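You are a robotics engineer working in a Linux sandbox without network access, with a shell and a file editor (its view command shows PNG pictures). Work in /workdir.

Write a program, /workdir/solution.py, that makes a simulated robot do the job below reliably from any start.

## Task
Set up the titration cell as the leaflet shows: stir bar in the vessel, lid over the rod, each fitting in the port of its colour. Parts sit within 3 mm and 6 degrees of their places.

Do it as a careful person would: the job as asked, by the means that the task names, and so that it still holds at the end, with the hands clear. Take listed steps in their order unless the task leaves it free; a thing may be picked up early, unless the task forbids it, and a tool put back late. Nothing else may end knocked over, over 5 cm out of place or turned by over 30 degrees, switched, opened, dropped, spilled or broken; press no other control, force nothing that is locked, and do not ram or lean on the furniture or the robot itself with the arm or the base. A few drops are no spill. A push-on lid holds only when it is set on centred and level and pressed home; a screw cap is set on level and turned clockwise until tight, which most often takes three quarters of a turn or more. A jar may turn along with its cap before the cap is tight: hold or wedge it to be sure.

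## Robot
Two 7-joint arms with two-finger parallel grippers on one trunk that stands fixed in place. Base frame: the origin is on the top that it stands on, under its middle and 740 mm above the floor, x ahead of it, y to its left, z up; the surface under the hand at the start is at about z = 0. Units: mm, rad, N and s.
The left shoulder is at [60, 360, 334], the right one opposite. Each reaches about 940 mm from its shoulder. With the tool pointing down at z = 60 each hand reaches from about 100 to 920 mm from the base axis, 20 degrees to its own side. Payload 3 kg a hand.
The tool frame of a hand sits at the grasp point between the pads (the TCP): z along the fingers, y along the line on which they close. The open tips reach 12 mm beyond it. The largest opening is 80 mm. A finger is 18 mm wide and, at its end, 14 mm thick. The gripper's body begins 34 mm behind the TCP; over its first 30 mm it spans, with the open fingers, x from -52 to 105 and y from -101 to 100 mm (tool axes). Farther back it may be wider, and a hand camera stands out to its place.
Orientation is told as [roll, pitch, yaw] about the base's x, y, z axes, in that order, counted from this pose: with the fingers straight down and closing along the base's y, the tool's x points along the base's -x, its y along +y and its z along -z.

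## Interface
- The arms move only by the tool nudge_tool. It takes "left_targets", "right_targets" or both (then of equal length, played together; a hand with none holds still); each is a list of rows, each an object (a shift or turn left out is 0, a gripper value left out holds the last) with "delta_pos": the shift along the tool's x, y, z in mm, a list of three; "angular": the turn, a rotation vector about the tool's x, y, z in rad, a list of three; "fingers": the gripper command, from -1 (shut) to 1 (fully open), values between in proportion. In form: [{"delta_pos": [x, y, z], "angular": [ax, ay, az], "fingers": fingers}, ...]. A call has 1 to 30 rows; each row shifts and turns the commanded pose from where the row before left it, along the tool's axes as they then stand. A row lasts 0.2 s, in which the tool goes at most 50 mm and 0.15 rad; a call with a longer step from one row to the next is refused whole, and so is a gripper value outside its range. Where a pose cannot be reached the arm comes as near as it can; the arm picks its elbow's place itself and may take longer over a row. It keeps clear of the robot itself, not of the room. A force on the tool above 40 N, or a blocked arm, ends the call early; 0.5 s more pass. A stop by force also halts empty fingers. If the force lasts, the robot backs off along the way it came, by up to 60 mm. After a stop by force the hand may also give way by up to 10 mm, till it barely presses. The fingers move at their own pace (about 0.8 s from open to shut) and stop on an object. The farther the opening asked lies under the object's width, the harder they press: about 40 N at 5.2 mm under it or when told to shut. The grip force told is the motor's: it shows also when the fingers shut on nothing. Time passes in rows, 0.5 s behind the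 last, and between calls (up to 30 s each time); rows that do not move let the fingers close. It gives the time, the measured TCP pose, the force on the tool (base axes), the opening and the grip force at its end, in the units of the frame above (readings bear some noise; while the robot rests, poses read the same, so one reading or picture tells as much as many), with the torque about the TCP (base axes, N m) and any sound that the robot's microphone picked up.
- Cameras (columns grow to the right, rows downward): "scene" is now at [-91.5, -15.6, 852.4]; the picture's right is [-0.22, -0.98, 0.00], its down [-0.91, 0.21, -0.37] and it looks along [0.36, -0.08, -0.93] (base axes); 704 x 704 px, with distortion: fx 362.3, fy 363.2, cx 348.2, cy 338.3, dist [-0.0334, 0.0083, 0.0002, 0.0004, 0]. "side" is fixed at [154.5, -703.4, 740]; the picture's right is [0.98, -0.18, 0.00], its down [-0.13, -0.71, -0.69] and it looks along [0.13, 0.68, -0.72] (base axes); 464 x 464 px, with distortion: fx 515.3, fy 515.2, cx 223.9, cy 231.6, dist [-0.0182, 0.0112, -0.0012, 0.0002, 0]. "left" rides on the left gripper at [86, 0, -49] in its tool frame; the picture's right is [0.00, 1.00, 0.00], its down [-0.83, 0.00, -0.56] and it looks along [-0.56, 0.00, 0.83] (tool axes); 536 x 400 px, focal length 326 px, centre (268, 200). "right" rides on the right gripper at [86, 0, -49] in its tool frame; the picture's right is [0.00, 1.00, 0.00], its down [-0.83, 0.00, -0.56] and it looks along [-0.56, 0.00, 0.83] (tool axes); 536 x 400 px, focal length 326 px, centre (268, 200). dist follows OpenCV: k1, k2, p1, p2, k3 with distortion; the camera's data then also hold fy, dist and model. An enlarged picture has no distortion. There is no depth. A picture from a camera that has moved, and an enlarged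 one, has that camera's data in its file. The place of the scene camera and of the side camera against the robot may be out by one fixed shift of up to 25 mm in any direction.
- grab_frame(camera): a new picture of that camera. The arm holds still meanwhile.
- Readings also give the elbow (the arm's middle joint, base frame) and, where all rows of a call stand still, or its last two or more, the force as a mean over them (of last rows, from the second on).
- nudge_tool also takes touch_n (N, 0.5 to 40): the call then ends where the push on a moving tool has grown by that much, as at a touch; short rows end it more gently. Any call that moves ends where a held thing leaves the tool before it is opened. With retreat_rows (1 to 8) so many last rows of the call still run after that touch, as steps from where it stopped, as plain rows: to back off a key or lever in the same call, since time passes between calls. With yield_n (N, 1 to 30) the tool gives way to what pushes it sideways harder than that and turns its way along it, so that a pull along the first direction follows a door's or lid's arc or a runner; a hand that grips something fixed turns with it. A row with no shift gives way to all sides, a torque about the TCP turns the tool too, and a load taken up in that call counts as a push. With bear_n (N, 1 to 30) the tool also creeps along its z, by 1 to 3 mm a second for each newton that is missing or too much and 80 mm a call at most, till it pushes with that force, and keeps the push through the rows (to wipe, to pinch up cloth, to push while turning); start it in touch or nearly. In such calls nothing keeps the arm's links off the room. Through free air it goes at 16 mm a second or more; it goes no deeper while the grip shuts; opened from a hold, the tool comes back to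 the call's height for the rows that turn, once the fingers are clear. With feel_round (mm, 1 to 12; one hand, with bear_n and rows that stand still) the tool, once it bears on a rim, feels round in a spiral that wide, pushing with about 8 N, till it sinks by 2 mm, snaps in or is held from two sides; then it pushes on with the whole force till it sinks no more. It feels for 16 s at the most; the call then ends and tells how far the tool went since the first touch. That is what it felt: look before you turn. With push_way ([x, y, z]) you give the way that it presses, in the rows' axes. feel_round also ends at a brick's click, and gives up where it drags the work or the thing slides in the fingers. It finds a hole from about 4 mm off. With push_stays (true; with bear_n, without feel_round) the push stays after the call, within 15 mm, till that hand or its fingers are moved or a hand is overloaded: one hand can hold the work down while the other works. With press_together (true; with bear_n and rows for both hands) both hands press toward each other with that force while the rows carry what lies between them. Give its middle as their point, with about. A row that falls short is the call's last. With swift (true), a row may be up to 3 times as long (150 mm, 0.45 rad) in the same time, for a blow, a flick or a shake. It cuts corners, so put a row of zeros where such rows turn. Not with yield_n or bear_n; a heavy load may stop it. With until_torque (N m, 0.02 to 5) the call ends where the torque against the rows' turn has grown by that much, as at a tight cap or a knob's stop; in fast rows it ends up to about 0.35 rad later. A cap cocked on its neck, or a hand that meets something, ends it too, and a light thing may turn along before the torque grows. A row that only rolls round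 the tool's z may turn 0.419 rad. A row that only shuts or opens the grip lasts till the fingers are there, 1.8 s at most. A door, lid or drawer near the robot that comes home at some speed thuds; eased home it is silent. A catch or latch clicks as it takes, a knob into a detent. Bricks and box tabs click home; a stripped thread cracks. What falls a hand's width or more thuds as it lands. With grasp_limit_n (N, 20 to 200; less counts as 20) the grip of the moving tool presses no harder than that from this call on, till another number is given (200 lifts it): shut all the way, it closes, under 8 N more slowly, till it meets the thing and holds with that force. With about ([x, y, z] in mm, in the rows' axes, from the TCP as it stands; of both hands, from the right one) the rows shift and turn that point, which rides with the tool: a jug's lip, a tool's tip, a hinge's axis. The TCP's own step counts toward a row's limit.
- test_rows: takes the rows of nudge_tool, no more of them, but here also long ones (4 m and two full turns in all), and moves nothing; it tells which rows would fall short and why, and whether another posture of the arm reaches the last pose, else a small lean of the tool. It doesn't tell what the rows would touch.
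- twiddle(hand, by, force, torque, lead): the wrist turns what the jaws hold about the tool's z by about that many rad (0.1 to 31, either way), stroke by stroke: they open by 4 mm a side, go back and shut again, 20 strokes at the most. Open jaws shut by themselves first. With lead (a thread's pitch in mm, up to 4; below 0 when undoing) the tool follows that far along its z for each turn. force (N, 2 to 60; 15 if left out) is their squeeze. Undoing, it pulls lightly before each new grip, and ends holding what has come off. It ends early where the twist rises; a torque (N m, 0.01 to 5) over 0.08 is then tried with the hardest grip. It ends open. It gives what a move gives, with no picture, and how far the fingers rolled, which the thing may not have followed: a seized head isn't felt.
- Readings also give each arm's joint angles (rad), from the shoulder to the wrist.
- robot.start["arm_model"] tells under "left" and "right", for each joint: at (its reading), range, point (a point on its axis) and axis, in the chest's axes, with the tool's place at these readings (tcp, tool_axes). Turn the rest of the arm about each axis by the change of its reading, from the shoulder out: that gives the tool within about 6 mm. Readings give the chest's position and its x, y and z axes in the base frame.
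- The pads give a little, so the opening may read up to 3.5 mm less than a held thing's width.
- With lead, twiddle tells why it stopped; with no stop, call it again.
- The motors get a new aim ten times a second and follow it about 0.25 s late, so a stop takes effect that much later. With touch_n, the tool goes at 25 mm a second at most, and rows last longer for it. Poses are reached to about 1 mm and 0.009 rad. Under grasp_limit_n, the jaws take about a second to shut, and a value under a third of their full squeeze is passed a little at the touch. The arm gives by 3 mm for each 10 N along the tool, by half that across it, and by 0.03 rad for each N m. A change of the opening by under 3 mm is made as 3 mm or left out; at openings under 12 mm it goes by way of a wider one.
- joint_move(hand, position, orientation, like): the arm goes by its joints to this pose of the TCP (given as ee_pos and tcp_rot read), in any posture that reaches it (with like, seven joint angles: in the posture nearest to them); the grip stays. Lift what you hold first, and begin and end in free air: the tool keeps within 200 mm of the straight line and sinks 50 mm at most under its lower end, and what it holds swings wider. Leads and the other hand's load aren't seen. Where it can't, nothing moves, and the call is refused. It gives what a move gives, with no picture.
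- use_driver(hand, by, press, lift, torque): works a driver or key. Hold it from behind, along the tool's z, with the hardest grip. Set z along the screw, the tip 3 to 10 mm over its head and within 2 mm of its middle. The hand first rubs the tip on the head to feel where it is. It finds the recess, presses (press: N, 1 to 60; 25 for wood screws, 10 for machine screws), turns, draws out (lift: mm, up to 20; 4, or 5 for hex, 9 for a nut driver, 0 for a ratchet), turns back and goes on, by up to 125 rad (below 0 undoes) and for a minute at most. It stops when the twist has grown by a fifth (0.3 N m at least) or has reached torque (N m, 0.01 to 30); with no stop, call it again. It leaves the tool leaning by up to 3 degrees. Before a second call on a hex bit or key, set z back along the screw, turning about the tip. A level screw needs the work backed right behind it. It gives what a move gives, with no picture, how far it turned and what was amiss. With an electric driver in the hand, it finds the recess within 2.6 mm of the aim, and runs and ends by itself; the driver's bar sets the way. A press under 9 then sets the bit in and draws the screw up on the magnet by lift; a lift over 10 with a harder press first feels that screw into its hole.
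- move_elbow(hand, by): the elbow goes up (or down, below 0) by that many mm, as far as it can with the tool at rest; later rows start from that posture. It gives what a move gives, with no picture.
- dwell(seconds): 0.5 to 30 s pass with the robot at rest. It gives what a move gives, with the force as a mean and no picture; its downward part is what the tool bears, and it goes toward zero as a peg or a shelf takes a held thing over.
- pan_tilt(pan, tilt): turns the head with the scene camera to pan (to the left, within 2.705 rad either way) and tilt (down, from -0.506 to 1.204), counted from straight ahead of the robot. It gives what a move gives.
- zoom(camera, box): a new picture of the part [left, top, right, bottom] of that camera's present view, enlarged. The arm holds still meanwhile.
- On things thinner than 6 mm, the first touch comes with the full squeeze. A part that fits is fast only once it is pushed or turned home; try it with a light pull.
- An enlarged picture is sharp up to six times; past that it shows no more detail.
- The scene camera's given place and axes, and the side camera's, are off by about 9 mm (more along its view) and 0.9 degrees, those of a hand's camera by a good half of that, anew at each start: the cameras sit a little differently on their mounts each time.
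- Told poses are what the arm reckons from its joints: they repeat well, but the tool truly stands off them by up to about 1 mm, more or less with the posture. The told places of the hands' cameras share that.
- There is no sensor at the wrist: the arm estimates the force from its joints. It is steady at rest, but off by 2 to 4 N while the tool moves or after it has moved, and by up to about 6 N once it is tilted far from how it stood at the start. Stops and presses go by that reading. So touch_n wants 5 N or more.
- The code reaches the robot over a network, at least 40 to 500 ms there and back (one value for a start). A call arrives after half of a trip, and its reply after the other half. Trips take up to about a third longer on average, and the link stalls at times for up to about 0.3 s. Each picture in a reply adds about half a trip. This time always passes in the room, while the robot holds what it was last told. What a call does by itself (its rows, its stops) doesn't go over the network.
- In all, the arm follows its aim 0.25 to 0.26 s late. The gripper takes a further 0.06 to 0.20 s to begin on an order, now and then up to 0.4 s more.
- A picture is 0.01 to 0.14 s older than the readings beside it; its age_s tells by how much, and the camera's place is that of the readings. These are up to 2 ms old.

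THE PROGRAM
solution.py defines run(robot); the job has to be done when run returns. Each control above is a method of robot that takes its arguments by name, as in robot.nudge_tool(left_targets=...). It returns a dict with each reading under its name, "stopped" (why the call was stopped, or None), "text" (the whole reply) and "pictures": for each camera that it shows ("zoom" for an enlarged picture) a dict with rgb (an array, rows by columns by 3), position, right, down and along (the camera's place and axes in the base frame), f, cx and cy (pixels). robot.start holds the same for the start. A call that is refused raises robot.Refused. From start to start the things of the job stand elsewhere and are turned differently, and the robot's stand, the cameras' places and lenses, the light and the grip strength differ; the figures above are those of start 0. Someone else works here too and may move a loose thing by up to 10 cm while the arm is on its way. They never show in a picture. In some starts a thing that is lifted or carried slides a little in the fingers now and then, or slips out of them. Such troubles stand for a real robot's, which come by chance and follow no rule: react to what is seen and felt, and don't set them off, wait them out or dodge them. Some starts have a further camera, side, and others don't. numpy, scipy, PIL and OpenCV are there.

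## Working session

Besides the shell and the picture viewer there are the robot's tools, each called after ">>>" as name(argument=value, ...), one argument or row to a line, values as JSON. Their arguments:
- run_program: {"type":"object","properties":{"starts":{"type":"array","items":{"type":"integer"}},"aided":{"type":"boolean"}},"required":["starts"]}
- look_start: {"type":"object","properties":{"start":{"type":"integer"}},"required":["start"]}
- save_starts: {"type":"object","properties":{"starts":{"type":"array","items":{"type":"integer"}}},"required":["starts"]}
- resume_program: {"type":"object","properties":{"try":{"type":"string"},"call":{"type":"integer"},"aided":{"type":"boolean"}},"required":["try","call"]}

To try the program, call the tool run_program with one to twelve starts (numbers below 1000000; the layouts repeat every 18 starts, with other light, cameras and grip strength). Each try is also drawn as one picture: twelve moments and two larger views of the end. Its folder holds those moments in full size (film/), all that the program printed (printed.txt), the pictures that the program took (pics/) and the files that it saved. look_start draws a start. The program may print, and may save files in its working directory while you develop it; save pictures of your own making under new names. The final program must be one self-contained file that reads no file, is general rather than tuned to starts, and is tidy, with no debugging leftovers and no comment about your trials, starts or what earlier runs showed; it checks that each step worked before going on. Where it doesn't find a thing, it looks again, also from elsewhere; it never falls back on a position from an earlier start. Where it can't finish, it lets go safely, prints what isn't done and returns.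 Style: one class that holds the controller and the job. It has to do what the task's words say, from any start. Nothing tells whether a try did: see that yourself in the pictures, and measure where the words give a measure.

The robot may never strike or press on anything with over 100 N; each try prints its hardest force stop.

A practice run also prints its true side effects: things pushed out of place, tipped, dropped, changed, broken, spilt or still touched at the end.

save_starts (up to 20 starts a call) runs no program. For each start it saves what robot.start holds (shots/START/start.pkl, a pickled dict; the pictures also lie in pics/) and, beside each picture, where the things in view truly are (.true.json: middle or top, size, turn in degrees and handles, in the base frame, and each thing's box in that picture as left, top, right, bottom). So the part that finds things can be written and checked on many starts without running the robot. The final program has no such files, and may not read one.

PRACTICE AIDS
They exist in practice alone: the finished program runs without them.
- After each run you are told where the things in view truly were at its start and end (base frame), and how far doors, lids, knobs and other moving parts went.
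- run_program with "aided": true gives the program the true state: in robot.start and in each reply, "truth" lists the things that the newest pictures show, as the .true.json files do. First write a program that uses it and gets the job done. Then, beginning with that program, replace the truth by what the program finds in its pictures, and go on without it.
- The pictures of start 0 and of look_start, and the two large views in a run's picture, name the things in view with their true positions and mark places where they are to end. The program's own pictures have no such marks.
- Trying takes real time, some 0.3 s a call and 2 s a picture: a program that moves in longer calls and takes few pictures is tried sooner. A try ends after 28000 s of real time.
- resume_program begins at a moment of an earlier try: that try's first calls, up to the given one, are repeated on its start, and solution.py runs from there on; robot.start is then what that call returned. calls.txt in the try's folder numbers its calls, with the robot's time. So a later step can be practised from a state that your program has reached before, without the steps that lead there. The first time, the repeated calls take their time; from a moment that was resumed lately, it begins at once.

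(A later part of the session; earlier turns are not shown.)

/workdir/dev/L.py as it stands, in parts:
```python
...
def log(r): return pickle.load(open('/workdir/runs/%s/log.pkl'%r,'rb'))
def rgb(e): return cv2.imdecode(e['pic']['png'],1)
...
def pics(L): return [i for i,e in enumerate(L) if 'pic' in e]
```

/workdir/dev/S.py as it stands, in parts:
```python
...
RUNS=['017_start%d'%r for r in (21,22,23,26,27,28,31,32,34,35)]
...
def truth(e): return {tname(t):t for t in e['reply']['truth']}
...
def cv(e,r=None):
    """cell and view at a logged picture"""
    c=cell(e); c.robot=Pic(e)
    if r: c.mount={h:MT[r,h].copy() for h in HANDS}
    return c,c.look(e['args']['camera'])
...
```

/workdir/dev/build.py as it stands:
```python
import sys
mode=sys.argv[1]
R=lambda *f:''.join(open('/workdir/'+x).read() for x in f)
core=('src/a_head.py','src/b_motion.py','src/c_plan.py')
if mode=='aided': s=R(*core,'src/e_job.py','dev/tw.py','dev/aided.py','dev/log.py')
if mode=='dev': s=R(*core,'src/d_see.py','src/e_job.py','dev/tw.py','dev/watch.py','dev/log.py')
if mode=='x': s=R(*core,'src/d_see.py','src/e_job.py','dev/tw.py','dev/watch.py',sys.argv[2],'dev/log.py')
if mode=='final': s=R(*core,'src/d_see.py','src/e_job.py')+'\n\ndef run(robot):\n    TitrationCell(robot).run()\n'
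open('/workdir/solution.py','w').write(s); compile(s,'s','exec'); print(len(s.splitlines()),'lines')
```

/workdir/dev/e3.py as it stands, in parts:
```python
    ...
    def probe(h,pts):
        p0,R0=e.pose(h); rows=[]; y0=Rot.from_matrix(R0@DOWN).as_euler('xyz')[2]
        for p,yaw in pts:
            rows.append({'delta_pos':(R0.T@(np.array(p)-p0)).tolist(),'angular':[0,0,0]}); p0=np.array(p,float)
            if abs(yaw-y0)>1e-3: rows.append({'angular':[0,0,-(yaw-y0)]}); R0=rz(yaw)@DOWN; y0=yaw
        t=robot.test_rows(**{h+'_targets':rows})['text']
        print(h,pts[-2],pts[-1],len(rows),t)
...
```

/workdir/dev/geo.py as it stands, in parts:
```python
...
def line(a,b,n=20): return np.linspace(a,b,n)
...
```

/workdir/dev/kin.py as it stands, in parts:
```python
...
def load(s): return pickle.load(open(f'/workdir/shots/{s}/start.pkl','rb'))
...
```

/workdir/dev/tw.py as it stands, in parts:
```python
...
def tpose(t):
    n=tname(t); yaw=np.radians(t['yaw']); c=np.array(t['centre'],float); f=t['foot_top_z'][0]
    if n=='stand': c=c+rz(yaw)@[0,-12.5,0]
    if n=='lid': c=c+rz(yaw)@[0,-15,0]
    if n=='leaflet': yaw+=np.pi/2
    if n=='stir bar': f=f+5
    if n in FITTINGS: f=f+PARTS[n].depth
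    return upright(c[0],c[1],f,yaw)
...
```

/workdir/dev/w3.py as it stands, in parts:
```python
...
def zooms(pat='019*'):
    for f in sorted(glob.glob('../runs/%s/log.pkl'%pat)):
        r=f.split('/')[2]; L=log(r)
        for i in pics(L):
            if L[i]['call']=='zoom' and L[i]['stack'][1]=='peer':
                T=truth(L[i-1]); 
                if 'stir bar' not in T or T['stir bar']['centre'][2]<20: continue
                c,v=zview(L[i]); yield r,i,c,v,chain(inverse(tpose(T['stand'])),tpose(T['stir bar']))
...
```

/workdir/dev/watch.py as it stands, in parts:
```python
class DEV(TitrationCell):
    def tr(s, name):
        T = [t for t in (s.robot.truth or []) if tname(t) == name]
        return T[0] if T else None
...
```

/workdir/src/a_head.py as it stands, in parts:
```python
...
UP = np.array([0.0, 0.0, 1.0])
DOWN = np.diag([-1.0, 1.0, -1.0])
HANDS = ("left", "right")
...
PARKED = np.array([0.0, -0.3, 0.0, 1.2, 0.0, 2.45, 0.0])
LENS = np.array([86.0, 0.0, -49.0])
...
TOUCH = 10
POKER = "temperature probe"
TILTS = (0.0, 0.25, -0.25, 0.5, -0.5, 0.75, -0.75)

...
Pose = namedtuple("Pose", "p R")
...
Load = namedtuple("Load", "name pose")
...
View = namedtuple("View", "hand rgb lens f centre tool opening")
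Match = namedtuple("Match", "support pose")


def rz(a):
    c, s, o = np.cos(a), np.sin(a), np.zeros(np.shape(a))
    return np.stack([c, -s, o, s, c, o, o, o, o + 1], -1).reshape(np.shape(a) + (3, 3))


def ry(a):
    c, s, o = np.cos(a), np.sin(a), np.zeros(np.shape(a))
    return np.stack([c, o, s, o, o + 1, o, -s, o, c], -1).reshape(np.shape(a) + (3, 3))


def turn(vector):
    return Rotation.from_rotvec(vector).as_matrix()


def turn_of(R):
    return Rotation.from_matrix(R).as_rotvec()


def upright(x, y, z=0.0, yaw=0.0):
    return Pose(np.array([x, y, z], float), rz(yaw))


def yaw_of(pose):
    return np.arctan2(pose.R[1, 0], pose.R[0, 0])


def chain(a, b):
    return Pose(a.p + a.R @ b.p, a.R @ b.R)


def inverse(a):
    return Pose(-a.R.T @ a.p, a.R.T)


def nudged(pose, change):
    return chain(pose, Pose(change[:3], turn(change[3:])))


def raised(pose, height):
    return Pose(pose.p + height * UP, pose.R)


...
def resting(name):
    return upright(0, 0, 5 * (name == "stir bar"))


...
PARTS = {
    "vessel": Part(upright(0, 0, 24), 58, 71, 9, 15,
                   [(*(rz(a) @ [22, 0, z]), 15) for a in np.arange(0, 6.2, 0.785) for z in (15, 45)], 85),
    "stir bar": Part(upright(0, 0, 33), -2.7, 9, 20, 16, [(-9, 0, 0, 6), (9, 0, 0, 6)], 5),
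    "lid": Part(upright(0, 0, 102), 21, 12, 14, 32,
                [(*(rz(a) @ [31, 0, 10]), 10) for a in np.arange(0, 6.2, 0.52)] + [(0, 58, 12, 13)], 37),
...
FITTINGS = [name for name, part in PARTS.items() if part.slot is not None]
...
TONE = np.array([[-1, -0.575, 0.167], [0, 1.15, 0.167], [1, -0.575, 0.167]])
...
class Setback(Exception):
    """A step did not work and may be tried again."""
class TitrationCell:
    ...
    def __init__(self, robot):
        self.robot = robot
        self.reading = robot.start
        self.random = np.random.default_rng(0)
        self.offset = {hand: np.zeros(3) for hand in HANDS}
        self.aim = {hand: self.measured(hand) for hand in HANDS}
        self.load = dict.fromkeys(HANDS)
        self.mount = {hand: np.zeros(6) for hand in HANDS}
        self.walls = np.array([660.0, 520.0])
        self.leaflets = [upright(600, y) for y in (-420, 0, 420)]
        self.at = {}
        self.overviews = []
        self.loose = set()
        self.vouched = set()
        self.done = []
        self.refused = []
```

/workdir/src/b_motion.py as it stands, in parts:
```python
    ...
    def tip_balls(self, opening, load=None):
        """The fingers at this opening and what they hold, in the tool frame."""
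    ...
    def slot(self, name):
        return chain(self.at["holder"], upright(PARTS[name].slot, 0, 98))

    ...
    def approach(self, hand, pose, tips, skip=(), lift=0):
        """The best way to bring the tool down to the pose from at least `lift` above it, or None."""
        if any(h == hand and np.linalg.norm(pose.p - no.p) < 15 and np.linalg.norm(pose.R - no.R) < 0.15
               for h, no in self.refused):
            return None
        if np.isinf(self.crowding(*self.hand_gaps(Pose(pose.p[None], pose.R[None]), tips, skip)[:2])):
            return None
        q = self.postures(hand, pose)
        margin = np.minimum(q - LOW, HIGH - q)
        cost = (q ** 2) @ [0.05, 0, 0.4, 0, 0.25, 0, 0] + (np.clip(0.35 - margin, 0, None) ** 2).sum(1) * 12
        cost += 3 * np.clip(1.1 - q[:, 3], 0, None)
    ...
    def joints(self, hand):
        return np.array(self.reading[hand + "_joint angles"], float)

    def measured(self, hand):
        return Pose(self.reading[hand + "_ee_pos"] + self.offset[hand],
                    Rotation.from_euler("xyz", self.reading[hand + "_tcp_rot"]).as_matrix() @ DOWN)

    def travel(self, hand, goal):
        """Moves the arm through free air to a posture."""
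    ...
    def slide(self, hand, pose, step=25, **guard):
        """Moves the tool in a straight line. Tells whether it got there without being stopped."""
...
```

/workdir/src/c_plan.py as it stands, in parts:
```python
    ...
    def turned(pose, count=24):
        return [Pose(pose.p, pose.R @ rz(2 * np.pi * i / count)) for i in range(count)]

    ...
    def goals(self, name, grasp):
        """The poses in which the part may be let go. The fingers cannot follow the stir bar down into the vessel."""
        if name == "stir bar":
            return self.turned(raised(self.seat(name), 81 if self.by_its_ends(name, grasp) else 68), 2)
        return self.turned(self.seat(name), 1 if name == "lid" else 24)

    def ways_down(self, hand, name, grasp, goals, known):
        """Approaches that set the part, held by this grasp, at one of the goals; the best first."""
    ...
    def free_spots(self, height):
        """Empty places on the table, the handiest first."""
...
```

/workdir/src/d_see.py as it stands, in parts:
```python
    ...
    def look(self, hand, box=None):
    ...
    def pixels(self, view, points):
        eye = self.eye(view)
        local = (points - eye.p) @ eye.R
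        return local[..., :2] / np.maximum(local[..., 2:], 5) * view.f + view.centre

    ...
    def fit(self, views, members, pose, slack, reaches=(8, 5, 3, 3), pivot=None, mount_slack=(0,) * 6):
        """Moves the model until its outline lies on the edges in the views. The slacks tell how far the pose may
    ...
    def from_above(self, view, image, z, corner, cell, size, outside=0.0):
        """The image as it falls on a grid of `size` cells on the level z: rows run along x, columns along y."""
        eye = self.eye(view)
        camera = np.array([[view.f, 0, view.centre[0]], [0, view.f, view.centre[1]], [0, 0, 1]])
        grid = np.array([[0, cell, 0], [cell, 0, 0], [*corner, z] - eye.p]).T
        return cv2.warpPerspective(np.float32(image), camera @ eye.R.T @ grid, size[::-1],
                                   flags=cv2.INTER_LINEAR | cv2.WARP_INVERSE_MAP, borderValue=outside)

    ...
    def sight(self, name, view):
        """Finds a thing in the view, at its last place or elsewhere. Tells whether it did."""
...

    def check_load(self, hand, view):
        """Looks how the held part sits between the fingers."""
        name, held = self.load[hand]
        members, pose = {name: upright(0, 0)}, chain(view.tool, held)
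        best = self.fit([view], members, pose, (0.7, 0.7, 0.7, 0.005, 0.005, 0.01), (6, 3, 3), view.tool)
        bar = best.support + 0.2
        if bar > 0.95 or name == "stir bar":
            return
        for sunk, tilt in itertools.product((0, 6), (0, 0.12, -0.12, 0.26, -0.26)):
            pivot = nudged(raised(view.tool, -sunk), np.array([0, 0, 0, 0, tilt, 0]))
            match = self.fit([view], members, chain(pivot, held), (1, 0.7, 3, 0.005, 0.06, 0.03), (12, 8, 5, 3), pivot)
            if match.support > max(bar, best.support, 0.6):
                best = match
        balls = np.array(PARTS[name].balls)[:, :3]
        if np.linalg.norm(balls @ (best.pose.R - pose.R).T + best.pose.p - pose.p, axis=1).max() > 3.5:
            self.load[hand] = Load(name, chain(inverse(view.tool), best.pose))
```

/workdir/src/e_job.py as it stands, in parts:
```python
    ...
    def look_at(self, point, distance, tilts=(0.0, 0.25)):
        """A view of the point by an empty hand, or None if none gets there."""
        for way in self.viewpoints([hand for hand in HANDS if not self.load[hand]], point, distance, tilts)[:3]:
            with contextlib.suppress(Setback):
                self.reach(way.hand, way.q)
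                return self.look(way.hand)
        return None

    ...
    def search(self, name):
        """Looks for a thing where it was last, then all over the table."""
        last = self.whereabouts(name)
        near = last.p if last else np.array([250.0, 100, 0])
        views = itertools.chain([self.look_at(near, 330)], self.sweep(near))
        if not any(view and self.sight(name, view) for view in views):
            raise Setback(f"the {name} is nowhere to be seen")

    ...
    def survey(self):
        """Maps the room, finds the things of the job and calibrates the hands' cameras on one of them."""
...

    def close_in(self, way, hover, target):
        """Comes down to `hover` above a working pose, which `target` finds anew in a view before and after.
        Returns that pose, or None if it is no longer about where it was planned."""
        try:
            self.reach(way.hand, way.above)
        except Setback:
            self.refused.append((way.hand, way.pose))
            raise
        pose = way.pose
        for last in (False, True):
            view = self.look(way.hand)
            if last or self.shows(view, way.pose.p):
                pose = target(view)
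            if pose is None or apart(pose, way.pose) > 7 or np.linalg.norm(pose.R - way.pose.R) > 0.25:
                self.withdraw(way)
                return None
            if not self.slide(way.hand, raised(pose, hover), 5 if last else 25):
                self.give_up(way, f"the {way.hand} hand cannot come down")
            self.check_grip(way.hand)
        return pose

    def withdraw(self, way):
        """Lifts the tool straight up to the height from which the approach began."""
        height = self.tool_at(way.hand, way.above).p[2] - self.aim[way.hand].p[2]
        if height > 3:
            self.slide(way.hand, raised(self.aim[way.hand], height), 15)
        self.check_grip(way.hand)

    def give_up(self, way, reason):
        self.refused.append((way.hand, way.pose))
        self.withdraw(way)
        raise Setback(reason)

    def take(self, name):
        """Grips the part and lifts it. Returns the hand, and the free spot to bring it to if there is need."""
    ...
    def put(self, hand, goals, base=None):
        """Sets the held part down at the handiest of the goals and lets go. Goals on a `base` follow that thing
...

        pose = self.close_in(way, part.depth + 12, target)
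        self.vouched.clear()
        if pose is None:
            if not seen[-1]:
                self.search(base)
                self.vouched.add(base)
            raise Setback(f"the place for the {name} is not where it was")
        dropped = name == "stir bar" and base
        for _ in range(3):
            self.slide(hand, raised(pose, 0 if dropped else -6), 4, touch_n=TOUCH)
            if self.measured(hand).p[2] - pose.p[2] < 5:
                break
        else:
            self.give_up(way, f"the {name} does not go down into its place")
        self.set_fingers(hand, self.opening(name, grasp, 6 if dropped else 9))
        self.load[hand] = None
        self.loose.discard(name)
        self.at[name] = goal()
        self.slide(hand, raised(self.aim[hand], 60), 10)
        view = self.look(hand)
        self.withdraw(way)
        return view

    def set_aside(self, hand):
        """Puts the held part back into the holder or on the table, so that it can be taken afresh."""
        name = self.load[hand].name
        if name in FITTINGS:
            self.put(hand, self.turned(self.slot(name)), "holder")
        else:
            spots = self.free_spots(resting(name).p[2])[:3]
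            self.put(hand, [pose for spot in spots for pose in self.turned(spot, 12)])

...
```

```bash
cd /workdir/dev; for f in L.py S.py w3.py w4.py w5.py u4.py w1.py tr.py; do echo "#### $f"; cat $f; done
```

```text
#### L.py
import sys,time,pickle,glob,os; sys.path.insert(0,'/workdir/dev')
_f=['src/a_head.py','src/b_motion.py','src/c_plan.py']+(['src/d_see.py'] if os.path.exists('/workdir/src/d_see.py') else [])+['src/e_job.py','dev/tw.py']
exec(compile(''.join(open('/workdir/'+f).read() for f in _f),'sol','exec'))
from mont import mont
np.set_printoptions(precision=2,suppress=True,linewidth=200)
def unplain(x):
    if isinstance(x,tuple) and len(x)==3 and isinstance(x[0],str) and x[0]=='NT': return globals()[x[1]](*[unplain(v) for v in x[2]])
    if isinstance(x,dict): return {k:unplain(v) for k,v in x.items()}
    if isinstance(x,list): return [unplain(v) for v in x]
    return x
def log(r): return pickle.load(open('/workdir/runs/%s/log.pkl'%r,'rb'))
def rgb(e): return cv2.imdecode(e['pic']['png'],1)
class Rb: pass
def cell(e):
    st=unplain(e['state']); r=Rb(); r.start=st['reading']; c=TitrationCell(r); vars(c).update(st); return c
def sheet(L,idx,out='a',cols=3,w=536,h=400):
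    ims=[]
    for i in idx:
        im=rgb(L[i])[...,::-1].copy(); cv2.putText(im,'%d %s'%(i,'<'.join(L[i]['stack'][1:4])),(5,18),0,.5,(0,255,255),1); ims.append(im)
    mont(ims,cols,'/workdir/v/%s.png'%out,w,h)
def pics(L): return [i for i,e in enumerate(L) if 'pic' in e]
#### S.py
from L import *
RUNS=['017_start%d'%r for r in (21,22,23,26,27,28,31,32,34,35)]
MT=pickle.load(open('/workdir/dev/mounts.pkl','rb'))
def truth(e): return {tname(t):t for t in e['reply']['truth']}
class Pic:
    def __init__(s,e): s.e=e
    def grab_frame(s,camera): return {'pictures':{camera:dict(s.e['pic'],rgb=rgb(s.e))}}
def cv(e,r=None):
    """cell and view at a logged picture"""
    c=cell(e); c.robot=Pic(e)
    if r: c.mount={h:MT[r,h].copy() for h in HANDS}
    return c,c.look(e['args']['camera'])
def err(p,t,sym=1):
    q=tpose(t); a=(yaw_of(p)-yaw_of(q)+np.pi/sym)%(2*np.pi/sym)-np.pi/sym
    return np.r_[p.p-q.p,np.degrees(a)]
SYM={'vessel':1000,'stir bar':2,'leaflet':2}
def draw(c,v,members,pose,size=480,full=False,txt=''):
    sub=[(MODELS[n],chain(pose,p)) for n,p in members.items()]
    at,n,d,ci,co=c.outline(v,sub,c.surroundings(v,members))
    s=c.edges(v,at,n,TONES[co]-TONES[ci],3) if len(at) else []
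    lo,hi=(at.min(0)-15,at.max(0)+15) if len(at) and not full else (np.zeros(2),np.array([536,400])); k=size/max(hi-lo)
    o=cv2.warpAffine(np.uint8(v.rgb[...,::-1]-10),np.array([[k,0,-k*lo[0]],[0,k,-k*lo[1]]]),(size,size),flags=cv2.INTER_CUBIC)
    for p,a in zip(at,s): cv2.circle(o,tuple(np.int32(np.round((p-lo)*k))),1,(0,255,0) if abs(a)<1.2 else (0,0,255),-1)
    cv2.putText(o,txt,(3,14),0,.45,(0,255,255),1); return o
#### w3.py
from S import *
import glob
def zview(e):
    c=cell(e); p=e['pic']
    class R:
        def zoom(s,**k): return {'pictures':{'zoom':dict(p,rgb=rgb(e))}}
    c.robot=R(); return c,c.look(e['args']['camera'],[0])
def zooms(pat='019*'):
    for f in sorted(glob.glob('../runs/%s/log.pkl'%pat)):
        r=f.split('/')[2]; L=log(r)
        for i in pics(L):
            if L[i]['call']=='zoom' and L[i]['stack'][1]=='peer':
                T=truth(L[i-1]); 
                if 'stir bar' not in T or T['stir bar']['centre'][2]<20: continue
                c,v=zview(L[i]); yield r,i,c,v,chain(inverse(tpose(T['stand'])),tpose(T['stir bar']))
def find(c,v,wy=1,wb=1):
    cell=0.4; seat=c.seat('stir bar'); n=170
    tones=np.log(cv2.GaussianBlur(v.rgb,(0,0),1))@np.float32(TONE)
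    img=c.from_above(v,wb*tones[...,2]-wy*tones[...,0],seat.p[2],seat.p[:2]-cell*n/2,cell,(n+1,n+1))
    g=np.moveaxis(np.mgrid[-47:48,-47:48],0,-1)*cell
    best=(-1,)
    for yaw in np.arange(90)*np.pi/90:
        l=g@rz(yaw)[:2,:2]; d=np.hypot(np.maximum(np.abs(l[...,0])-10.7,0),l[...,1])-4.3
        t=np.float32(-(d+D0)*np.exp(-0.5*((d+D0)/SG)**2)); t-=np.abs(t)*t.sum()/np.abs(t).sum()
        s=cv2.filter2D(img,-1,t/np.abs(t).sum(),borderType=cv2.BORDER_REPLICATE)
        ij=np.moveaxis(np.mgrid[:n+1,:n+1]-n/2,0,-1)*cell; u=rz(yaw)[:2,0]*13
        s[np.maximum(np.linalg.norm(ij+u,axis=2),np.linalg.norm(ij-u,axis=2))>RM]=0
        k=np.unravel_index(np.argmax(s),s.shape)
        best=max(best,(s[k],yaw,*ij[k]))
    return best[0],upright(*(seat.p[:2]+best[2:]),seat.p[2],best[1])
if __name__=='__main__':
    Z=list(zooms())
    for wy,wb,D0,SG,RM in ((1,0,0,1,27),(0,1,1,1,27),(1,1,.8,1,27),(2,1,.5,1,27),(2,1,.5,1.5,27),(2,1,.5,1,30)):
        E={}
        for r,i,c,v,t in Z[::2]:
            s,p=find(c,v,wy,wb); q=chain(inverse(c.at['stand']),p); E.setdefault(r,[]).append(np.r_[q.p[:2]-t.p[:2],(np.degrees(yaw_of(q)-yaw_of(t))+90)%180-90,s*100])
        print(wy,wb,D0,SG,RM,*[(np.abs(np.array(e)).max(0)[:3].round(1),np.array(e)[:,3].min().round(1)) for e in E.values()])
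#### w4.py
from w3 import *
def find(self,view,CL,wb,D0,SG,RM):
    seat, cell = self.seat("stir bar"), 0.4
    grid = np.moveaxis(np.mgrid[-80:81, -80:81], 0, -1) * cell
    floor = np.float32(np.linalg.norm(grid, axis=2) < RM)
    tones = np.log(cv2.GaussianBlur(view.rgb, (0, 0), 1)) @ np.float32(TONE)
    image = np.zeros_like(floor)
    for weights in ((-1, 0, 0), (0, 0, wb)):
        shade = self.from_above(view, tones @ weights, seat.p[2], seat.p[:2] + grid[0, 0], cell, floor.shape)
        mean = cv2.GaussianBlur(shade * floor, (0, 0), 8) / (cv2.GaussianBlur(floor, (0, 0), 8) + 1e-6)
        image += floor * np.clip((shade - mean) / CL, -1, 1)
    found = []
    for yaw in np.arange(120) * np.pi / 120:
        along, across = np.moveaxis(grid[32:-32, 32:-32] @ rz(yaw)[:2, :2], 2, 0)
        outside = np.hypot(np.maximum(np.abs(along) - 10.7, 0), across) - D0
        score = 1
        for side in (across > 0, across < 0):
            shape = -outside * np.exp(-0.5 * (outside / SG) ** 2) * side
            shape /= np.where(shape > 0, shape[shape > 0].sum(), -shape[shape < 0].sum())
            score = score * np.maximum(cv2.filter2D(image, -1, shape, borderType=cv2.BORDER_CONSTANT), 0)
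        i = np.unravel_index(np.argmax(score), score.shape)
        found.append(Match(np.sqrt(score[i]), upright(*(seat.p[:2] + grid[i]), seat.p[2], yaw)))
    b=max(found, key=lambda match: match.support)
    return b
if __name__=='__main__':
    Z=list(zooms())
    for a in ((.02,.5,3.8,1.5,26.5),(.04,.5,3.8,1.5,26.5),(.04,1,3.5,1.2,26.5),(.04,.3,3.8,1.5,26.5),(.03,.5,3.5,2,26.5),(.1,.5,3.5,1.5,26.5)):
        E={};N=[]
        for r,i,c,v,t in Z:
            s,p=find(c,v,*a); q=chain(inverse(c.at['stand']),p); E.setdefault(r,[]).append(np.r_[q.p[:2]-t.p[:2],(np.degrees(yaw_of(q)-yaw_of(t))+90)%180-90,s])
            m=np.zeros(v.rgb.shape[:2],np.uint8); e=[tuple(np.int32(c.pixels(v,p.p+p.R@[k,0,0]))) for k in (-12,12)]; cv2.line(m,*e,1,int(18*v.f/300))
            if i%3==0: N.append(find(c,v._replace(rgb=np.float32(cv2.inpaint(np.uint8(v.rgb-10),m,3,cv2.INPAINT_TELEA))+10),*a).support)
        print(a,*[(np.abs(np.array(e)).max(0)[:3].round(1).tolist(),float(np.array(e)[:,3].min().round(2))) for e in E.values()],'empty',np.percentile(N,[50,100]))
#### w5.py
from w4 import *
ims=[]
for r,i,c,v,t in list(zooms())[::3]:
    seat=c.seat('stir bar'); im=c.from_above(v,v.rgb-10,33,seat.p[:2]-36,.25,(289,289))[...,::-1].clip(0,255).astype(np.uint8).copy()
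    cv2.circle(im,(144,144),106,(0,0,255),1); cv2.putText(im,'%s %d'%(r[-2:],i),(3,14),0,.5,(0,255,255),1); ims.append(im)
mont(ims,6,'../v/a.png',260,260)
#### u4.py
from S import *
cv2.setNumThreads(1)
for r in RUNS[int(sys.argv[1])::2]:
    L=log(r); n=0
    for i in pics(L):
        e=L[i]; c,v=cv(e,r); ld=c.load[v.hand]
        if not ld: continue
        n+=1; c.check_load(v.hand,v); t=truth(e).get(ld.name)
        if c.load[v.hand] is not ld or (t and t['tilt']>2 and ld.name!='stir bar'):
            d=chain(c.load[v.hand].pose,inverse(ld.pose)); print(r[-2:],i,ld.name,d.p,np.degrees(turn_of(d.R)),'true tilt',t and t['tilt'])
    print(r,n)
#### w1.py
from S import *
# in-hand true pose of the load along a run
r=sys.argv[1]; L=log(r); a,b=int(sys.argv[2]),int(sys.argv[3]); last=None
for i,e in list(enumerate(L))[a:b]:
    if 'state' in e: c=cell(e)
    if 'state' not in e: 
        if e.get('reply',{}).get('stopped') or 'out of reach' in e.get('reply',{}).get('text',''):
            h='left' if 'left_targets' in e['args'] or e['args'].get('hand')=='left' else 'right'; R=e['reply']
            print(i,'<'.join(e['stack'][1:3]),R[h+'_ee_pos'],R[h+'_ft_force'],(R['stopped'] or R['text'][R['text'].find('out of reach'):])[:110])
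        continue
    h=e['args']['camera']; ld=c.load[h]; T=truth(e)
    if ld and ld.name in T and e['call']!='zoom':
        t=T[ld.name]; tool=c.measured(h); p=chain(tool,ld.pose); P=PARTS[ld.name]
        mid={'vessel':[0,0,42.5],'lid':[0,15,18.5],'stir bar':[0,0,0]}.get(ld.name,[0,0,(P.top-P.depth)/2])
        d=tool.R.T@(np.array(t['centre'])+c.offset['left']-(p.p+p.R@mid))
        print(i,e['stack'][2],ld.name,'t',e['t'],'centre err (tool)',d.round(1),'true tilt',t['tilt'],'believed %.0f'%np.degrees(np.arccos(min(1,p.R[2,2]))),'tool tilt %.0f'%np.degrees(np.arccos(-tool.R[2,2])),'open',c.reading[h+'_opening'])
#### tr.py
from L import *
L=log(sys.argv[1]); a,b=int(sys.argv[2]),int(sys.argv[3]); name=sys.argv[4] if len(sys.argv)>4 else 'zzz'
for i,e in list(enumerate(L))[a:b]:
    r=e.get('reply',{}); t=[t for t in r.get('truth',None) or [] if name in t['name']]
    h=e['args'].get('hand') or e['args'].get('camera') or ('left' if 'left_targets' in e['args'] else 'right')
    f=lambda k,d=0:' '.join('%.*f'%(d,v) for v in np.atleast_1d(r[h+k])) if h+k in r else ''
    print(i,e['call'][:4],h[0],'<'.join(e['stack'][1:3]),e.get('t'),'|',f('_ee_pos',1),'|',f('_tcp_rot',2),'|',f('_opening',1),'F',f('_ft_force'),[('%d %d %d'%tuple(x['centre']),x['yaw'],x['tilt']) for x in t] or '',(r.get('stopped') or '')[:70], e.get('refused',''),r.get('sound',''))
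```

```bash
cd /workdir/dev; cat > x1.py <<'EOF'
from S import *
cv2.setNumThreads(1)
def est(c,view,name,held):
    members,pose={name:upright(0,0)},chain(view.tool,held); out=[]
    for sunk in (0,4,8,12):
        g=chain(pose,upright(0,0,-sunk))
        m=c.fit([view],members,g,(0.5,0.5,2,0.003,0.003,0.01*(name=='lid')),(8,5,3,3),g)
        out.append((m.support,-chain(inverse(pose),m.pose).p[2]))
    return out
R=RUNS+['018_start38','018_start42','018_start50','019_start37','019_start42','019_start47']
res=[]
for r in R[int(sys.argv[1])::2]:
    L=log(r)
    for i in pics(L):
        e=L[i]
        if e['call']=='zoom': continue
        c,v=cv(e,r if r in RUNS else None); ld=c.load[v.hand]
        if not ld or ld.name=='stir bar' or e['stack'][1]=='peer': continue
        t=truth(e).get(ld.name)
        if not t: continue
        P=PARTS[ld.name]; p=chain(v.tool,ld.pose)
        mid={'vessel':[0,0,42.5],'lid':[0,15,18.5]}.get(ld.name,[0,0,(P.top-P.depth)/2])
        d=p.R.T@(np.array(t['centre'])-(p.p+p.R@mid))
        res.append((r,i,ld.name,-d[2],t['tilt'],est(c,v,ld.name,ld.pose)))
pickle.dump(res,open('x1_%s.pkl'%sys.argv[1],'wb'))
EOF
export OMP_NUM_THREADS=1; (python3 x1.py 0 & python3 x1.py 1; wait); cat > x1r.py <<'EOF'
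import pickle,numpy as np
res=sum((pickle.load(open('x1_%d.pkl'%k,'rb')) for k in (0,1)),[])
by={}
for r,i,n,d,tl,o in res:
    k=int(np.argmax([s-0.004*abs(z) for s,z in o])); s,z=o[k]
    by.setdefault(n,[]).append((z-d,s))
    if abs(d)>2.2 or abs(z-d)>2: print(r[1:3],r[-2:],i,n,'true %.1f tilt %d'%(d,tl),' '.join('%.2f@%.1f'%x for x in o))
for n,v in by.items(): v=np.array(v); print(n,len(v),'err',np.percentile(v[:,0],[0,50,100]).round(1),'sup',np.percentile(v[:,1],[0,10,50]).round(2))
EOF
python3 x1r.py
```

```text
17 23 242 electrode true 2.7 tilt 0 0.76@2.8 0.74@2.9 0.72@3.1 0.50@11.5
17 27 220 dosing tip true -0.3 tilt 1 0.77@2.7 0.79@3.2 0.78@3.7 0.51@8.9
17 27 222 dosing tip true -0.3 tilt 1 0.80@2.4 0.81@2.8 0.55@6.9 0.39@11.7
17 34 202 temperature probe true 0.3 tilt 0 0.88@2.4 0.89@2.7 0.87@3.1 0.41@11.1
17 34 207 temperature probe true 0.4 tilt 0 0.80@2.6 0.81@3.1 0.75@3.5 0.42@10.2
17 34 223 dosing tip true 0.3 tilt 1 0.58@1.8 0.59@2.7 0.60@3.3 0.38@9.4
17 34 225 dosing tip true -0.1 tilt 1 0.72@1.5 0.77@2.2 0.61@4.0 0.42@12.9
17 34 227 dosing tip true 0.4 tilt 1 0.78@1.7 0.80@2.7 0.75@3.2 0.47@9.1
18 50 59 vessel true 0.6 tilt 0 0.11@0.7 0.16@4.7 0.02@7.8 0.09@12.6
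18 50 190 temperature probe true 7.7 tilt 1 0.57@3.9 0.80@7.7 0.79@8.0 0.77@8.4
17 28 141 lid true -3.3 tilt 16 0.01@-1.3 0.01@4.0 0.00@7.9 0.05@13.4
17 28 144 lid true -19.0 tilt 17 0.07@-0.1 0.00@3.9 0.05@10.6 0.05@10.7
17 28 146 lid true -18.9 tilt 17 0.05@0.2 0.01@2.2 0.04@8.4 0.04@9.0
17 35 64 vessel true -0.0 tilt 0 0.00@-0.0 0.00@4.0 0.00@8.0 0.54@12.3
17 35 68 vessel true -0.7 tilt 0 0.12@-0.8 0.21@2.3 0.24@9.7 0.22@11.8
17 35 70 vessel true -0.4 tilt 0 0.13@-0.5 0.08@5.3 0.22@9.8 0.27@11.5
17 35 291 electrode true -0.2 tilt 0 0.97@2.4 0.97@2.7 0.97@3.1 0.79@11.4
19 37 386 temperature probe true 5.6 tilt 1 0.92@2.6 0.92@3.0 0.94@3.4 0.47@10.5
19 37 388 temperature probe true 5.0 tilt 1 0.95@1.9 0.95@2.3 0.95@2.7 0.38@9.9
vessel 48 err [-1.8 -0.2 12.4] sup [0.14 0.25 0.64]
lid 36 err [-0.8  0.1 19.1] sup [0.01 0.71 0.91]
sleeve 38 err [-1.1  0.2  1.9] sup [0.54 0.69 0.91]
stopper 36 err [-1.8 -0.6  1.6] sup [0.51 0.61 0.81]
temperature probe 45 err [-3.1  0.2  2.7] sup [0.56 0.71 0.88]
dosing tip 36 err [-1.1  0.1  3.5] sup [0.57 0.64 0.81]
drying tube 36 err [-1.9  0.2  1.4] sup [0.43 0.55 0.85]
electrode 36 err [-1.2  0.1  2.6] sup [0.45 0.57 0.94]
```

```bash
cd /workdir; cp -r src src_bak1; python3 - <<'EOF'
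import re
p='src/d_see.py'; s=open(p).read()
i=s.index('    def check_load(')
s=s[:i]+'''    def check_load(self, hand, view):
        """Looks whether a held fitting has slid down between the fingers, or the lid has swung there."""
        name, held = self.load[hand]
        members, pose = {name: upright(0, 0)}, chain(view.tool, held)
        if name in FITTINGS:
            matches = [self.fit([view], members, raised(pose, -sunk), (0.5, 0.5, 2, 0.003, 0.003, 0))
                       for sunk in (0, 4, 8, 12)]
            support, seen = max(matches, key=lambda match: match.support + 0.004 * match.pose.p[2])
            if support > 0.5 and pose.p[2] - seen.p[2] > 4:
                self.load[hand] = Load(name, chain(held, upright(0, 0, seen.p[2] - pose.p[2])))
        elif name == "lid":
            least = self.fit([view], members, pose, (0.7, 0.7, 0.7, 0.005, 0.005, 0.01), pivot=view.tool).support + 0.25
            for sunk, tilt in itertools.product((0, 6), (0, 0.12, -0.12, 0.26, -0.26)) if least < 0.9 else []:
                pivot = nudged(raised(view.tool, -sunk), np.array([0, 0, 0, 0, tilt, 0]))
                support, seen = self.fit([view], members, chain(pivot, held), (1, 0.7, 3, 0.005, 0.06, 0.03),
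                                         (12, 8, 5, 3), pivot)
                if support > max(least, 0.6):
                    least, self.load[hand] = support, Load(name, chain(inverse(view.tool), seen))

    def bar_on_floor(self, view):
        """The stir bar's pose in the frame of its seat, from a view down into the vessel, or None."""
        seat, cell = self.seat("stir bar"), 0.4
        grid = np.moveaxis(np.mgrid[-80:81, -80:81], 0, -1) * cell
        tones = np.log(cv2.GaussianBlur(view.rgb, (0, 0), 1)) @ np.float32(TONE)
        shown, *shades = (self.from_above(view, image, seat.p[2], seat.p[:2] + grid[0, 0], cell, grid.shape[:2])
                          for image in (np.ones(tones.shape[:2]), -tones[..., 0], WB * tones[..., 2]))
        floor = np.float32((shown > 0.999) & (np.linalg.norm(grid, axis=2) < RM))
        share = cv2.GaussianBlur(floor, (0, 0), 8) + 1e-6
        image = sum(floor * np.clip((shade - cv2.GaussianBlur(shade * floor, (0, 0), 8) / share) / CL, -1, 1)
                    for shade in shades)
        found = []
        for yaw in np.arange(120) * np.pi / 120:
            along, across = np.moveaxis(grid[32:-32, 32:-32] @ rz(yaw)[:2, :2], 2, 0)
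            outside = np.hypot(np.maximum(np.abs(along) - 10.7, 0), across) - D0
            score = 1
            for side in (across > 0, across < 0):
                shape = -outside * np.exp(-0.5 * (outside / SG) ** 2) * side
                shape /= np.where(shape > 0, shape[shape > 0].sum(), -shape[shape < 0].sum())
                score = score * np.maximum(cv2.filter2D(image, -1, shape, borderType=cv2.BORDER_CONSTANT), 0)
            best = np.unravel_index(np.argmax(score), score.shape)
            found.append(Match(np.sqrt(score[best]), upright(*(seat.p[:2] + grid[best]), seat.p[2], yaw)))
        support, pose = max(found, key=lambda match: match.support)
        self.dbg = support
        return chain(inverse(seat), pose) if support > 0.0 else None
'''
open(p,'w').write(s)
EOF
cd dev; cat > x2.py <<'EOF'
from w3 import *
import L as LL
Z=list(zooms())
for a in ((.02,.5,3.8,1.5,26.5),(.025,.7,3.7,1.4,26.5),(.025,.7,3.7,1.4,28),(.025,.7,3.7,1.4,30),(.025,1,3.7,1.4,30),(.025,.7,3.7,1.4,32)):
    vars(LL).update(zip(('CL','WB','D0','SG','RM'),a))
    E={};N=[]
    for r,i,c,v,t in Z:
        q=c.bar_on_floor(v); E.setdefault(r,[]).append(np.r_[q.p[:2]-t.p[:2],(np.degrees(yaw_of(q)-yaw_of(t))+90)%180-90,c.dbg]); p=chain(c.seat('stir bar'),q)
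        m=np.zeros(v.rgb.shape[:2],np.uint8); e=[tuple(np.int32(c.pixels(v,p.p+p.R@[k,0,0]))) for k in (-12,12)]; cv2.line(m,*e,1,int(18*v.f/300))
        if i%3==0: c.bar_on_floor(v._replace(rgb=np.float32(cv2.inpaint(np.uint8(v.rgb-10),m,3,cv2.INPAINT_TELEA))+10)); N.append(c.dbg)
    print(a,*[(np.abs(np.array(e)).max(0)[:3].round(1).tolist(),float(np.array(e)[:,3].min().round(2))) for e in E.values()],'empty',np.percentile(N,[50,100]))
EOF
OMP_NUM_THREADS=1 python3 x2.py
```

```text
(0.02, 0.5, 3.8, 1.5, 26.5) ([1.0, 1.3, 2.1], 1.77) ([1.4, 1.6, 2.0], 1.39) ([1.6, 0.8, 2.0], 1.41) empty [0.29 0.44]
(0.025, 0.7, 3.7, 1.4, 26.5) ([1.2, 1.3, 2.1], 1.69) ([1.8, 1.6, 2.0], 1.32) ([1.6, 0.8, 3.0], 1.34) empty [0.35 0.57]
(0.025, 0.7, 3.7, 1.4, 28) ([1.2, 1.3, 2.1], 1.68) ([1.8, 1.6, 2.0], 1.32) ([1.6, 0.8, 3.0], 1.34) empty [0.35 0.6 ]
(0.025, 0.7, 3.7, 1.4, 30) ([1.2, 1.3, 2.1], 1.68) ([1.8, 1.6, 2.0], 1.32) ([1.6, 0.8, 3.0], 1.34) empty [0.35 0.65]
(0.025, 1, 3.7, 1.4, 30) ([1.2, 1.3, 2.1], 1.81) ([1.8, 1.6, 2.0], 1.41) ([1.8, 0.7, 3.0], 1.4) empty [0.5  0.86]
(0.025, 0.7, 3.7, 1.4, 32) ([1.2, 1.3, 2.1], 1.67) ([1.8, 1.6, 2.0], 1.32) ([1.6, 0.8, 3.0], 1.34) empty [0.38 0.66]
```

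```bash
cd /workdir; python3 - <<'EOF'
p='src/d_see.py'; s=open(p).read()
s=s.replace('WB * tones','0.5 * tones').replace('< RM))','< 30))').replace('/ CL, -1','/ 0.02, -1').replace('- D0\n','- 3.8\n').replace('/ SG)','/ 1.5)')
s=s.replace('        self.dbg = support\n','').replace('support > 0.0 else','support > 0.75 else')
open(p,'w').write(s)

p='src/e_job.py'; s=open(p).read()
s=s.replace('''        dropped = name == "stir bar" and base
        for _ in range(3):
            self.slide(hand, raised(pose, 0 if dropped else -6), 4, touch_n=TOUCH)
            if self.measured(hand).p[2] - pose.p[2] < 5:
                break
''','''        dropped = name == "stir bar" and base
        allowance = 20 if not base else 5 if name == "lid" else 8.5
        for _ in range(3):
            self.slide(hand, raised(pose, 0 if dropped else -6), 4, touch_n=TOUCH)
            if self.measured(hand).p[2] - pose.p[2] < allowance:
                break
''')
i=s.index('    def set_aside(')
s=s[:i]+'''    def holding(self):
        return next((hand for hand in HANDS if self.load[hand]), None)

    def set_aside(self, hand, on_table=False):
        """Puts the held part back into the holder or on the table, so that it can be taken afresh."""
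        name = self.load[hand].name
        if name in FITTINGS and not on_table:
            self.put(hand, self.turned(self.slot(name)), "holder")
        else:
            spots = self.free_spots(PARTS[name].depth if name in FITTINGS else resting(name).p[2])[:3]
            self.put(hand, [pose for spot in spots for pose in self.turned(spot, 12)])

    # ---------------------------------------------------------------- the stir bar

    def peer(self):
        """Looks straight down into the vessel. Returns the stir bar's pose in the frame of its seat, or None."""
        floor, ways = self.seat("stir bar").p, []
        hands = [self.holding()] if self.holding() else HANDS
        for hand, tilt, yaw in itertools.product(hands, (0.3, 0.45), np.arange(12) * np.pi / 6):
            R = rz(yaw) @ ry(tilt) @ DOWN
            tips = self.tip_balls(self.reading[hand + "_opening"], self.load[hand])
            ways.append(self.approach(hand, Pose(floor + 300 * UP - R @ LENS, R), tips))
        ways = sorted(filter(None, ways), key=lambda way: way.cost + np.abs(way.q - self.joints(way.hand)).sum())
        for way in ways[:9:4]:
            with contextlib.suppress(Setback):
                self.reach(way.hand, way.q)
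                view = self.look(way.hand)
                self.sight("stand", view)
                middle = np.clip(self.pixels(view, self.seat("stir bar").p), 48, [487, 351]).round()
                bar = self.bar_on_floor(self.look(way.hand, np.r_[middle - 48, middle + 48].tolist()))
                if bar:
                    return bar
        return None

    @staticmethod
    def bar_error(bar):
        """The stir bar's shift along and across itself, and its turn as a way at its radius of gyration."""
        return np.r_[bar.p[:2] @ bar.R[:2, :2], GYRATION * ((yaw_of(bar) + np.pi / 2) % np.pi - np.pi / 2)]

    def best_push(self, bar):
        """The push that brings the stir bar nearest to its seat, or None. A push's effect tells how far the place
        of touch moves with each part of the bar's error."""
        pushes = []
        for along, reach, effect in [(0, 17.4, (1, 0, 0))] + [(s, 6.9, (0, 1, s / GYRATION)) for s in range(-10, 11, 5)]:
            need = -self.bar_error(bar) @ effect
            effect, length = np.copysign(1, need) * np.array(effect), min(abs(need), 10)
            way = bar.R[:2, :2] @ effect[:2]
            touch = bar.p[:2] + along * bar.R[:2, 0] - reach * way
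            starts = [touch - run * way for run in (4, 3, 2, 1) if np.linalg.norm(touch - run * way) < 30.5]
            if starts:
                gain = (need ** 2 - (abs(need) - length) ** 2) / (effect @ effect)
                pushes.append(Push(gain, starts[0], touch + length * way, way, length, effect))
        return max(pushes, key=lambda push: push.gain, default=None)

    def stroke(self, hand, start, end):
        """Lowers the held probe into the vessel and moves its tip over the floor between two points. It leans so
        that its plug keeps off the glass. Tells whether the tip came down beside the stir bar, not on it."""
        seat, grasp = self.seat("stir bar"), inverse(self.load[hand].pose)
        ways = self.ways_down(hand, POKER, grasp, self.turned(raised(seat, PARTS[POKER].depth - 3)), {})
        if not ways:
            raise Setback("the probe cannot reach into the vessel")
        way = ways[0]

        def tool(point, height):
            offset = seat.R @ [*point, 0]
            leaning = turn(np.cross(offset, UP) / 200) @ way.pose.R @ grasp.R.T
            tip = Pose(seat.p + offset + (height - 5) * UP, leaning)
            return chain(chain(tip, upright(0, 0, PARTS[POKER].depth)), grasp)

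        self.come_above(way)
        if not (self.slide(hand, tool(0.7 * start, 100)) and self.slide(hand, tool(0.7 * start, 25), 15, touch_n=TOUCH)):
            self.give_up(way, "the probe does not go into the vessel")
        self.slide(hand, tool(start, 14), 5, touch_n=TOUCH)
        self.slide(hand, tool(start, -3), 2, touch_n=6)
        height = max(self.measured(hand).p[2] - tool(start, 0).p[2], -2) + 2
        back = start
        if height < 9.5:
            back = end + 2 * (start - end) / np.linalg.norm(start - end)
            self.slide(hand, tool(start, height), 2)
            self.slide(hand, tool(end, height), 1.5, touch_n=TOUCH)
            self.slide(hand, tool(back, height), 2)
        self.slide(hand, tool(back, 20), 5)
        self.slide(hand, tool(0.7 * back, 100), 15)
        self.withdraw(way)
        return height < 9.5

    def centre_bar(self):
        """If the stir bar has landed askew, pushes it into place with the tip of the probe."""
        bias, bar = np.zeros(2), self.bar
        for _ in range(16):
            error = bar and self.bar_error(bar)
            if not bar or max(np.hypot(*error[:2]) / 3, abs(error[2]) / GYRATION / TURN) < (0.6 if self.holding() else 0.75):
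                return
            try:
                hand, push = self.holding() or self.take(POKER)[0], self.best_push(bar)
                if not push:
                    break
                pushed = self.stroke(hand, push.start - bias, push.end - bias)
                before, bar = bar, self.peer()
                if bar:
                    moved = self.bar_error(chain(inverse(before), bar)) @ push.effect
                    bias = np.clip(bias + push.way * (0.5 * (moved - push.length) if pushed else 2), -3, 3)
            except Setback as setback:
                print(f"stir bar: {setback}")
        print("The stir bar lies in the vessel, but not in its middle.")

    # ---------------------------------------------------------------- the job

    def misfit(self, name, view):
        """How far a part that was let go is seen from its seat, in units of what is allowed, or None if unseen."""
        slack = (1, 1, 4, 0.02, 0.02, 0) if name in FITTINGS else (3, 3, 3, 0.03, 0.03, 0.05 * (name == "lid"))
        support, pose = self.fit([view], {name: upright(0, 0)}, self.seat(name), slack, (12, 8, 5, 3, 3))
        if support < 0.45:
            return None
        error = chain(inverse(self.seat(name)), pose)
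        self.at[name] = pose
        return max(np.linalg.norm(error.p * [1, 1, 0.7]) / 3, np.linalg.norm(turn_of(error.R)) / TURN)

    def confirm(self, name, view):
        """Checks a part in its seat, if need be from elsewhere, and takes it off the list if it is amiss."""
        if name == "stir bar":
            self.bar = self.peer()
            misfit = 0 if self.bar else None
        else:
            if name != "lid":
                self.sight("stand", view)
            misfit = self.misfit(name, view)
            for distance, tilt in ((190, 0.0), (240, 0.4)):
                if misfit is None or misfit > 1:
                    view = self.look_at(raised(self.seat(name), PARTS[name].top / 2).p, distance, (tilt, 0.25))
                    misfit = view and self.misfit(name, view)
        if misfit is not None and misfit <= 1:
            return
        self.done.remove(name)
        if misfit is None:
            try:
                self.search(name)
            except Setback:
                print(f"The {name} was put in its place, but is not seen there.")
                self.done.append(name)
                return
        elif name in FITTINGS:
            self.loose.add(name)
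        raise Setback(f"the {name} does not sit in its place")

    def install(self, name, afresh):
        """One attempt to bring a part to its seat."""
        hand = self.holding()
        if hand and (afresh or self.load[hand].name != name):
            self.refused.clear()
            self.set_aside(hand)
            hand = None
        if not hand:
            hand, spot = self.take(name)
            if spot:
                self.put(hand, [spot])
                return
        view = self.put(hand, self.goals(name, inverse(self.load[hand].pose)), "stand")
        self.done.append(name)
        self.refused.clear()
        self.confirm(name, view)

    def park(self):
        for hand in HANDS:
            self.travel(hand, PARKED)

    def assemble(self):
        self.survey()
        for name in PARTS:
            for attempt in range(12):
                try:
                    self.install(name, attempt % 3 == 0)
                except Setback as setback:
                    print(f"{name}: {setback}")
                if name in self.done:
                    break
            else:
                raise Setback(f"giving up on the {name}")
            if name == "stir bar":
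                self.centre_bar()

    def run(self):
        try:
            self.assemble()
        except (Setback, self.robot.Refused) as failure:
            print(failure)
        for on_table in (False, False, True, True):
            with contextlib.suppress(Setback, self.robot.Refused):
                if self.holding():
                    self.refused.clear()
                    self.set_aside(self.holding(), on_table)
        with contextlib.suppress(Setback, self.robot.Refused):
            self.park()
        missing = [name for name in PARTS if name not in self.done]
        print("Not in place: " + ", ".join(missing) if missing else "The cell is set up.")
'''
s=s.replace('''    def close_in(self, way, hover, target):''','''    def come_above(self, way):
        try:
            self.reach(way.hand, way.above)
        except Setback:
            self.refused.append((way.hand, way.pose))
            raise

    def close_in(self, way, hover, target):''')
s=s.replace('''        try:
            self.reach(way.hand, way.above)
        except Setback:
            self.refused.append((way.hand, way.pose))
            raise
        pose = way.pose
''','''        self.come_above(way)
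        pose = way.pose
''')
open(p,'w').write(s)

p='src/a_head.py'; s=open(p).read()
s=s.replace('POKER = "temperature probe"\n','TURN = np.radians(6)\nPOKER = "temperature probe"\nGYRATION = 13.5\n')
s=s.replace('Match = namedtuple("Match", "support pose")\n','Match = namedtuple("Match", "support pose")\nPush = namedtuple("Push", "gain start end way length effect")\n')
s=s.replace('        self.refused = []\n','        self.refused = []\n        self.bar = None\n')
open(p,'w').write(s)

p='src/b_motion.py'; s=open(p).read()
s=s.replace('np.linalg.norm(pose.R - no.R) < 0.15','np.linalg.norm(pose.R - no.R) < 0.45')
open(p,'w').write(s)

s=open('dev/watch.py').read()
s+='''    def peer(s):
        b = super().peer(); t, st = s.tr('stir bar'), s.tr('stand')
        e = t and st and s.bar_error(chain(inverse(tpose(st)), tpose(t)))
        f = lambda e: None if e is None else '%.1f %.0f' % (np.hypot(*e[:2]), np.degrees(e[2] / GYRATION))
        print('bar', f(b and s.bar_error(b)), 'true', f(e)); return b
'''
open('dev/watch.py','w').write(s)
EOF
python3 dev/build.py dev; cat dev/w6.py | head -30
```

```text
1461 lines
from S import *
import glob
ok=[]
for f in sorted(glob.glob('../runs/01[5-9]_*/log.pkl')+glob.glob('../runs/0[2-9]*/log.pkl')):
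    r=f.split('/')[2]
    try: L=log(r); c=cell(L[pics(L)[0]])
    except Exception: continue
    for i,e in enumerate(L):
        R=e.get('reply')
        if not R or e['call'] not in('nudge_tool','joint_move'): continue
        h='left' if 'left_targets' in e['args'] or e['args'].get('hand')=='left' else 'right'
        q=np.array(R[h+'_joint angles']); parts,tool=c.arm_balls(h,q)
        g=[c.gap_to_solids(b,TRUNK)[0] for b in (c.placed(tool,PALM_BALLS),c.placed(tool,c.tip_balls(R[h+'_opening'])),parts[3],parts[4])]
        k=np.argmin([c.gap_to_solids(np.concatenate([c.placed(tool,PALM_BALLS),parts[3],parts[4]],1),[s])[0] for s in TRUNK])
        own=c.gaps(h,q,c.tip_balls(R[h+'_opening']))[1][0]
        if 'out of reach' in R['text']: print(r,i,h,'own %.0f'%own,np.round(g),k,R['text'][R['text'].find('(row'):][:70])
        elif own<25: ok.append((round(own),r[-2:],int(k),int(np.argmin(g)),round(min(g))))
print(sorted(set(ok))[:40])
```

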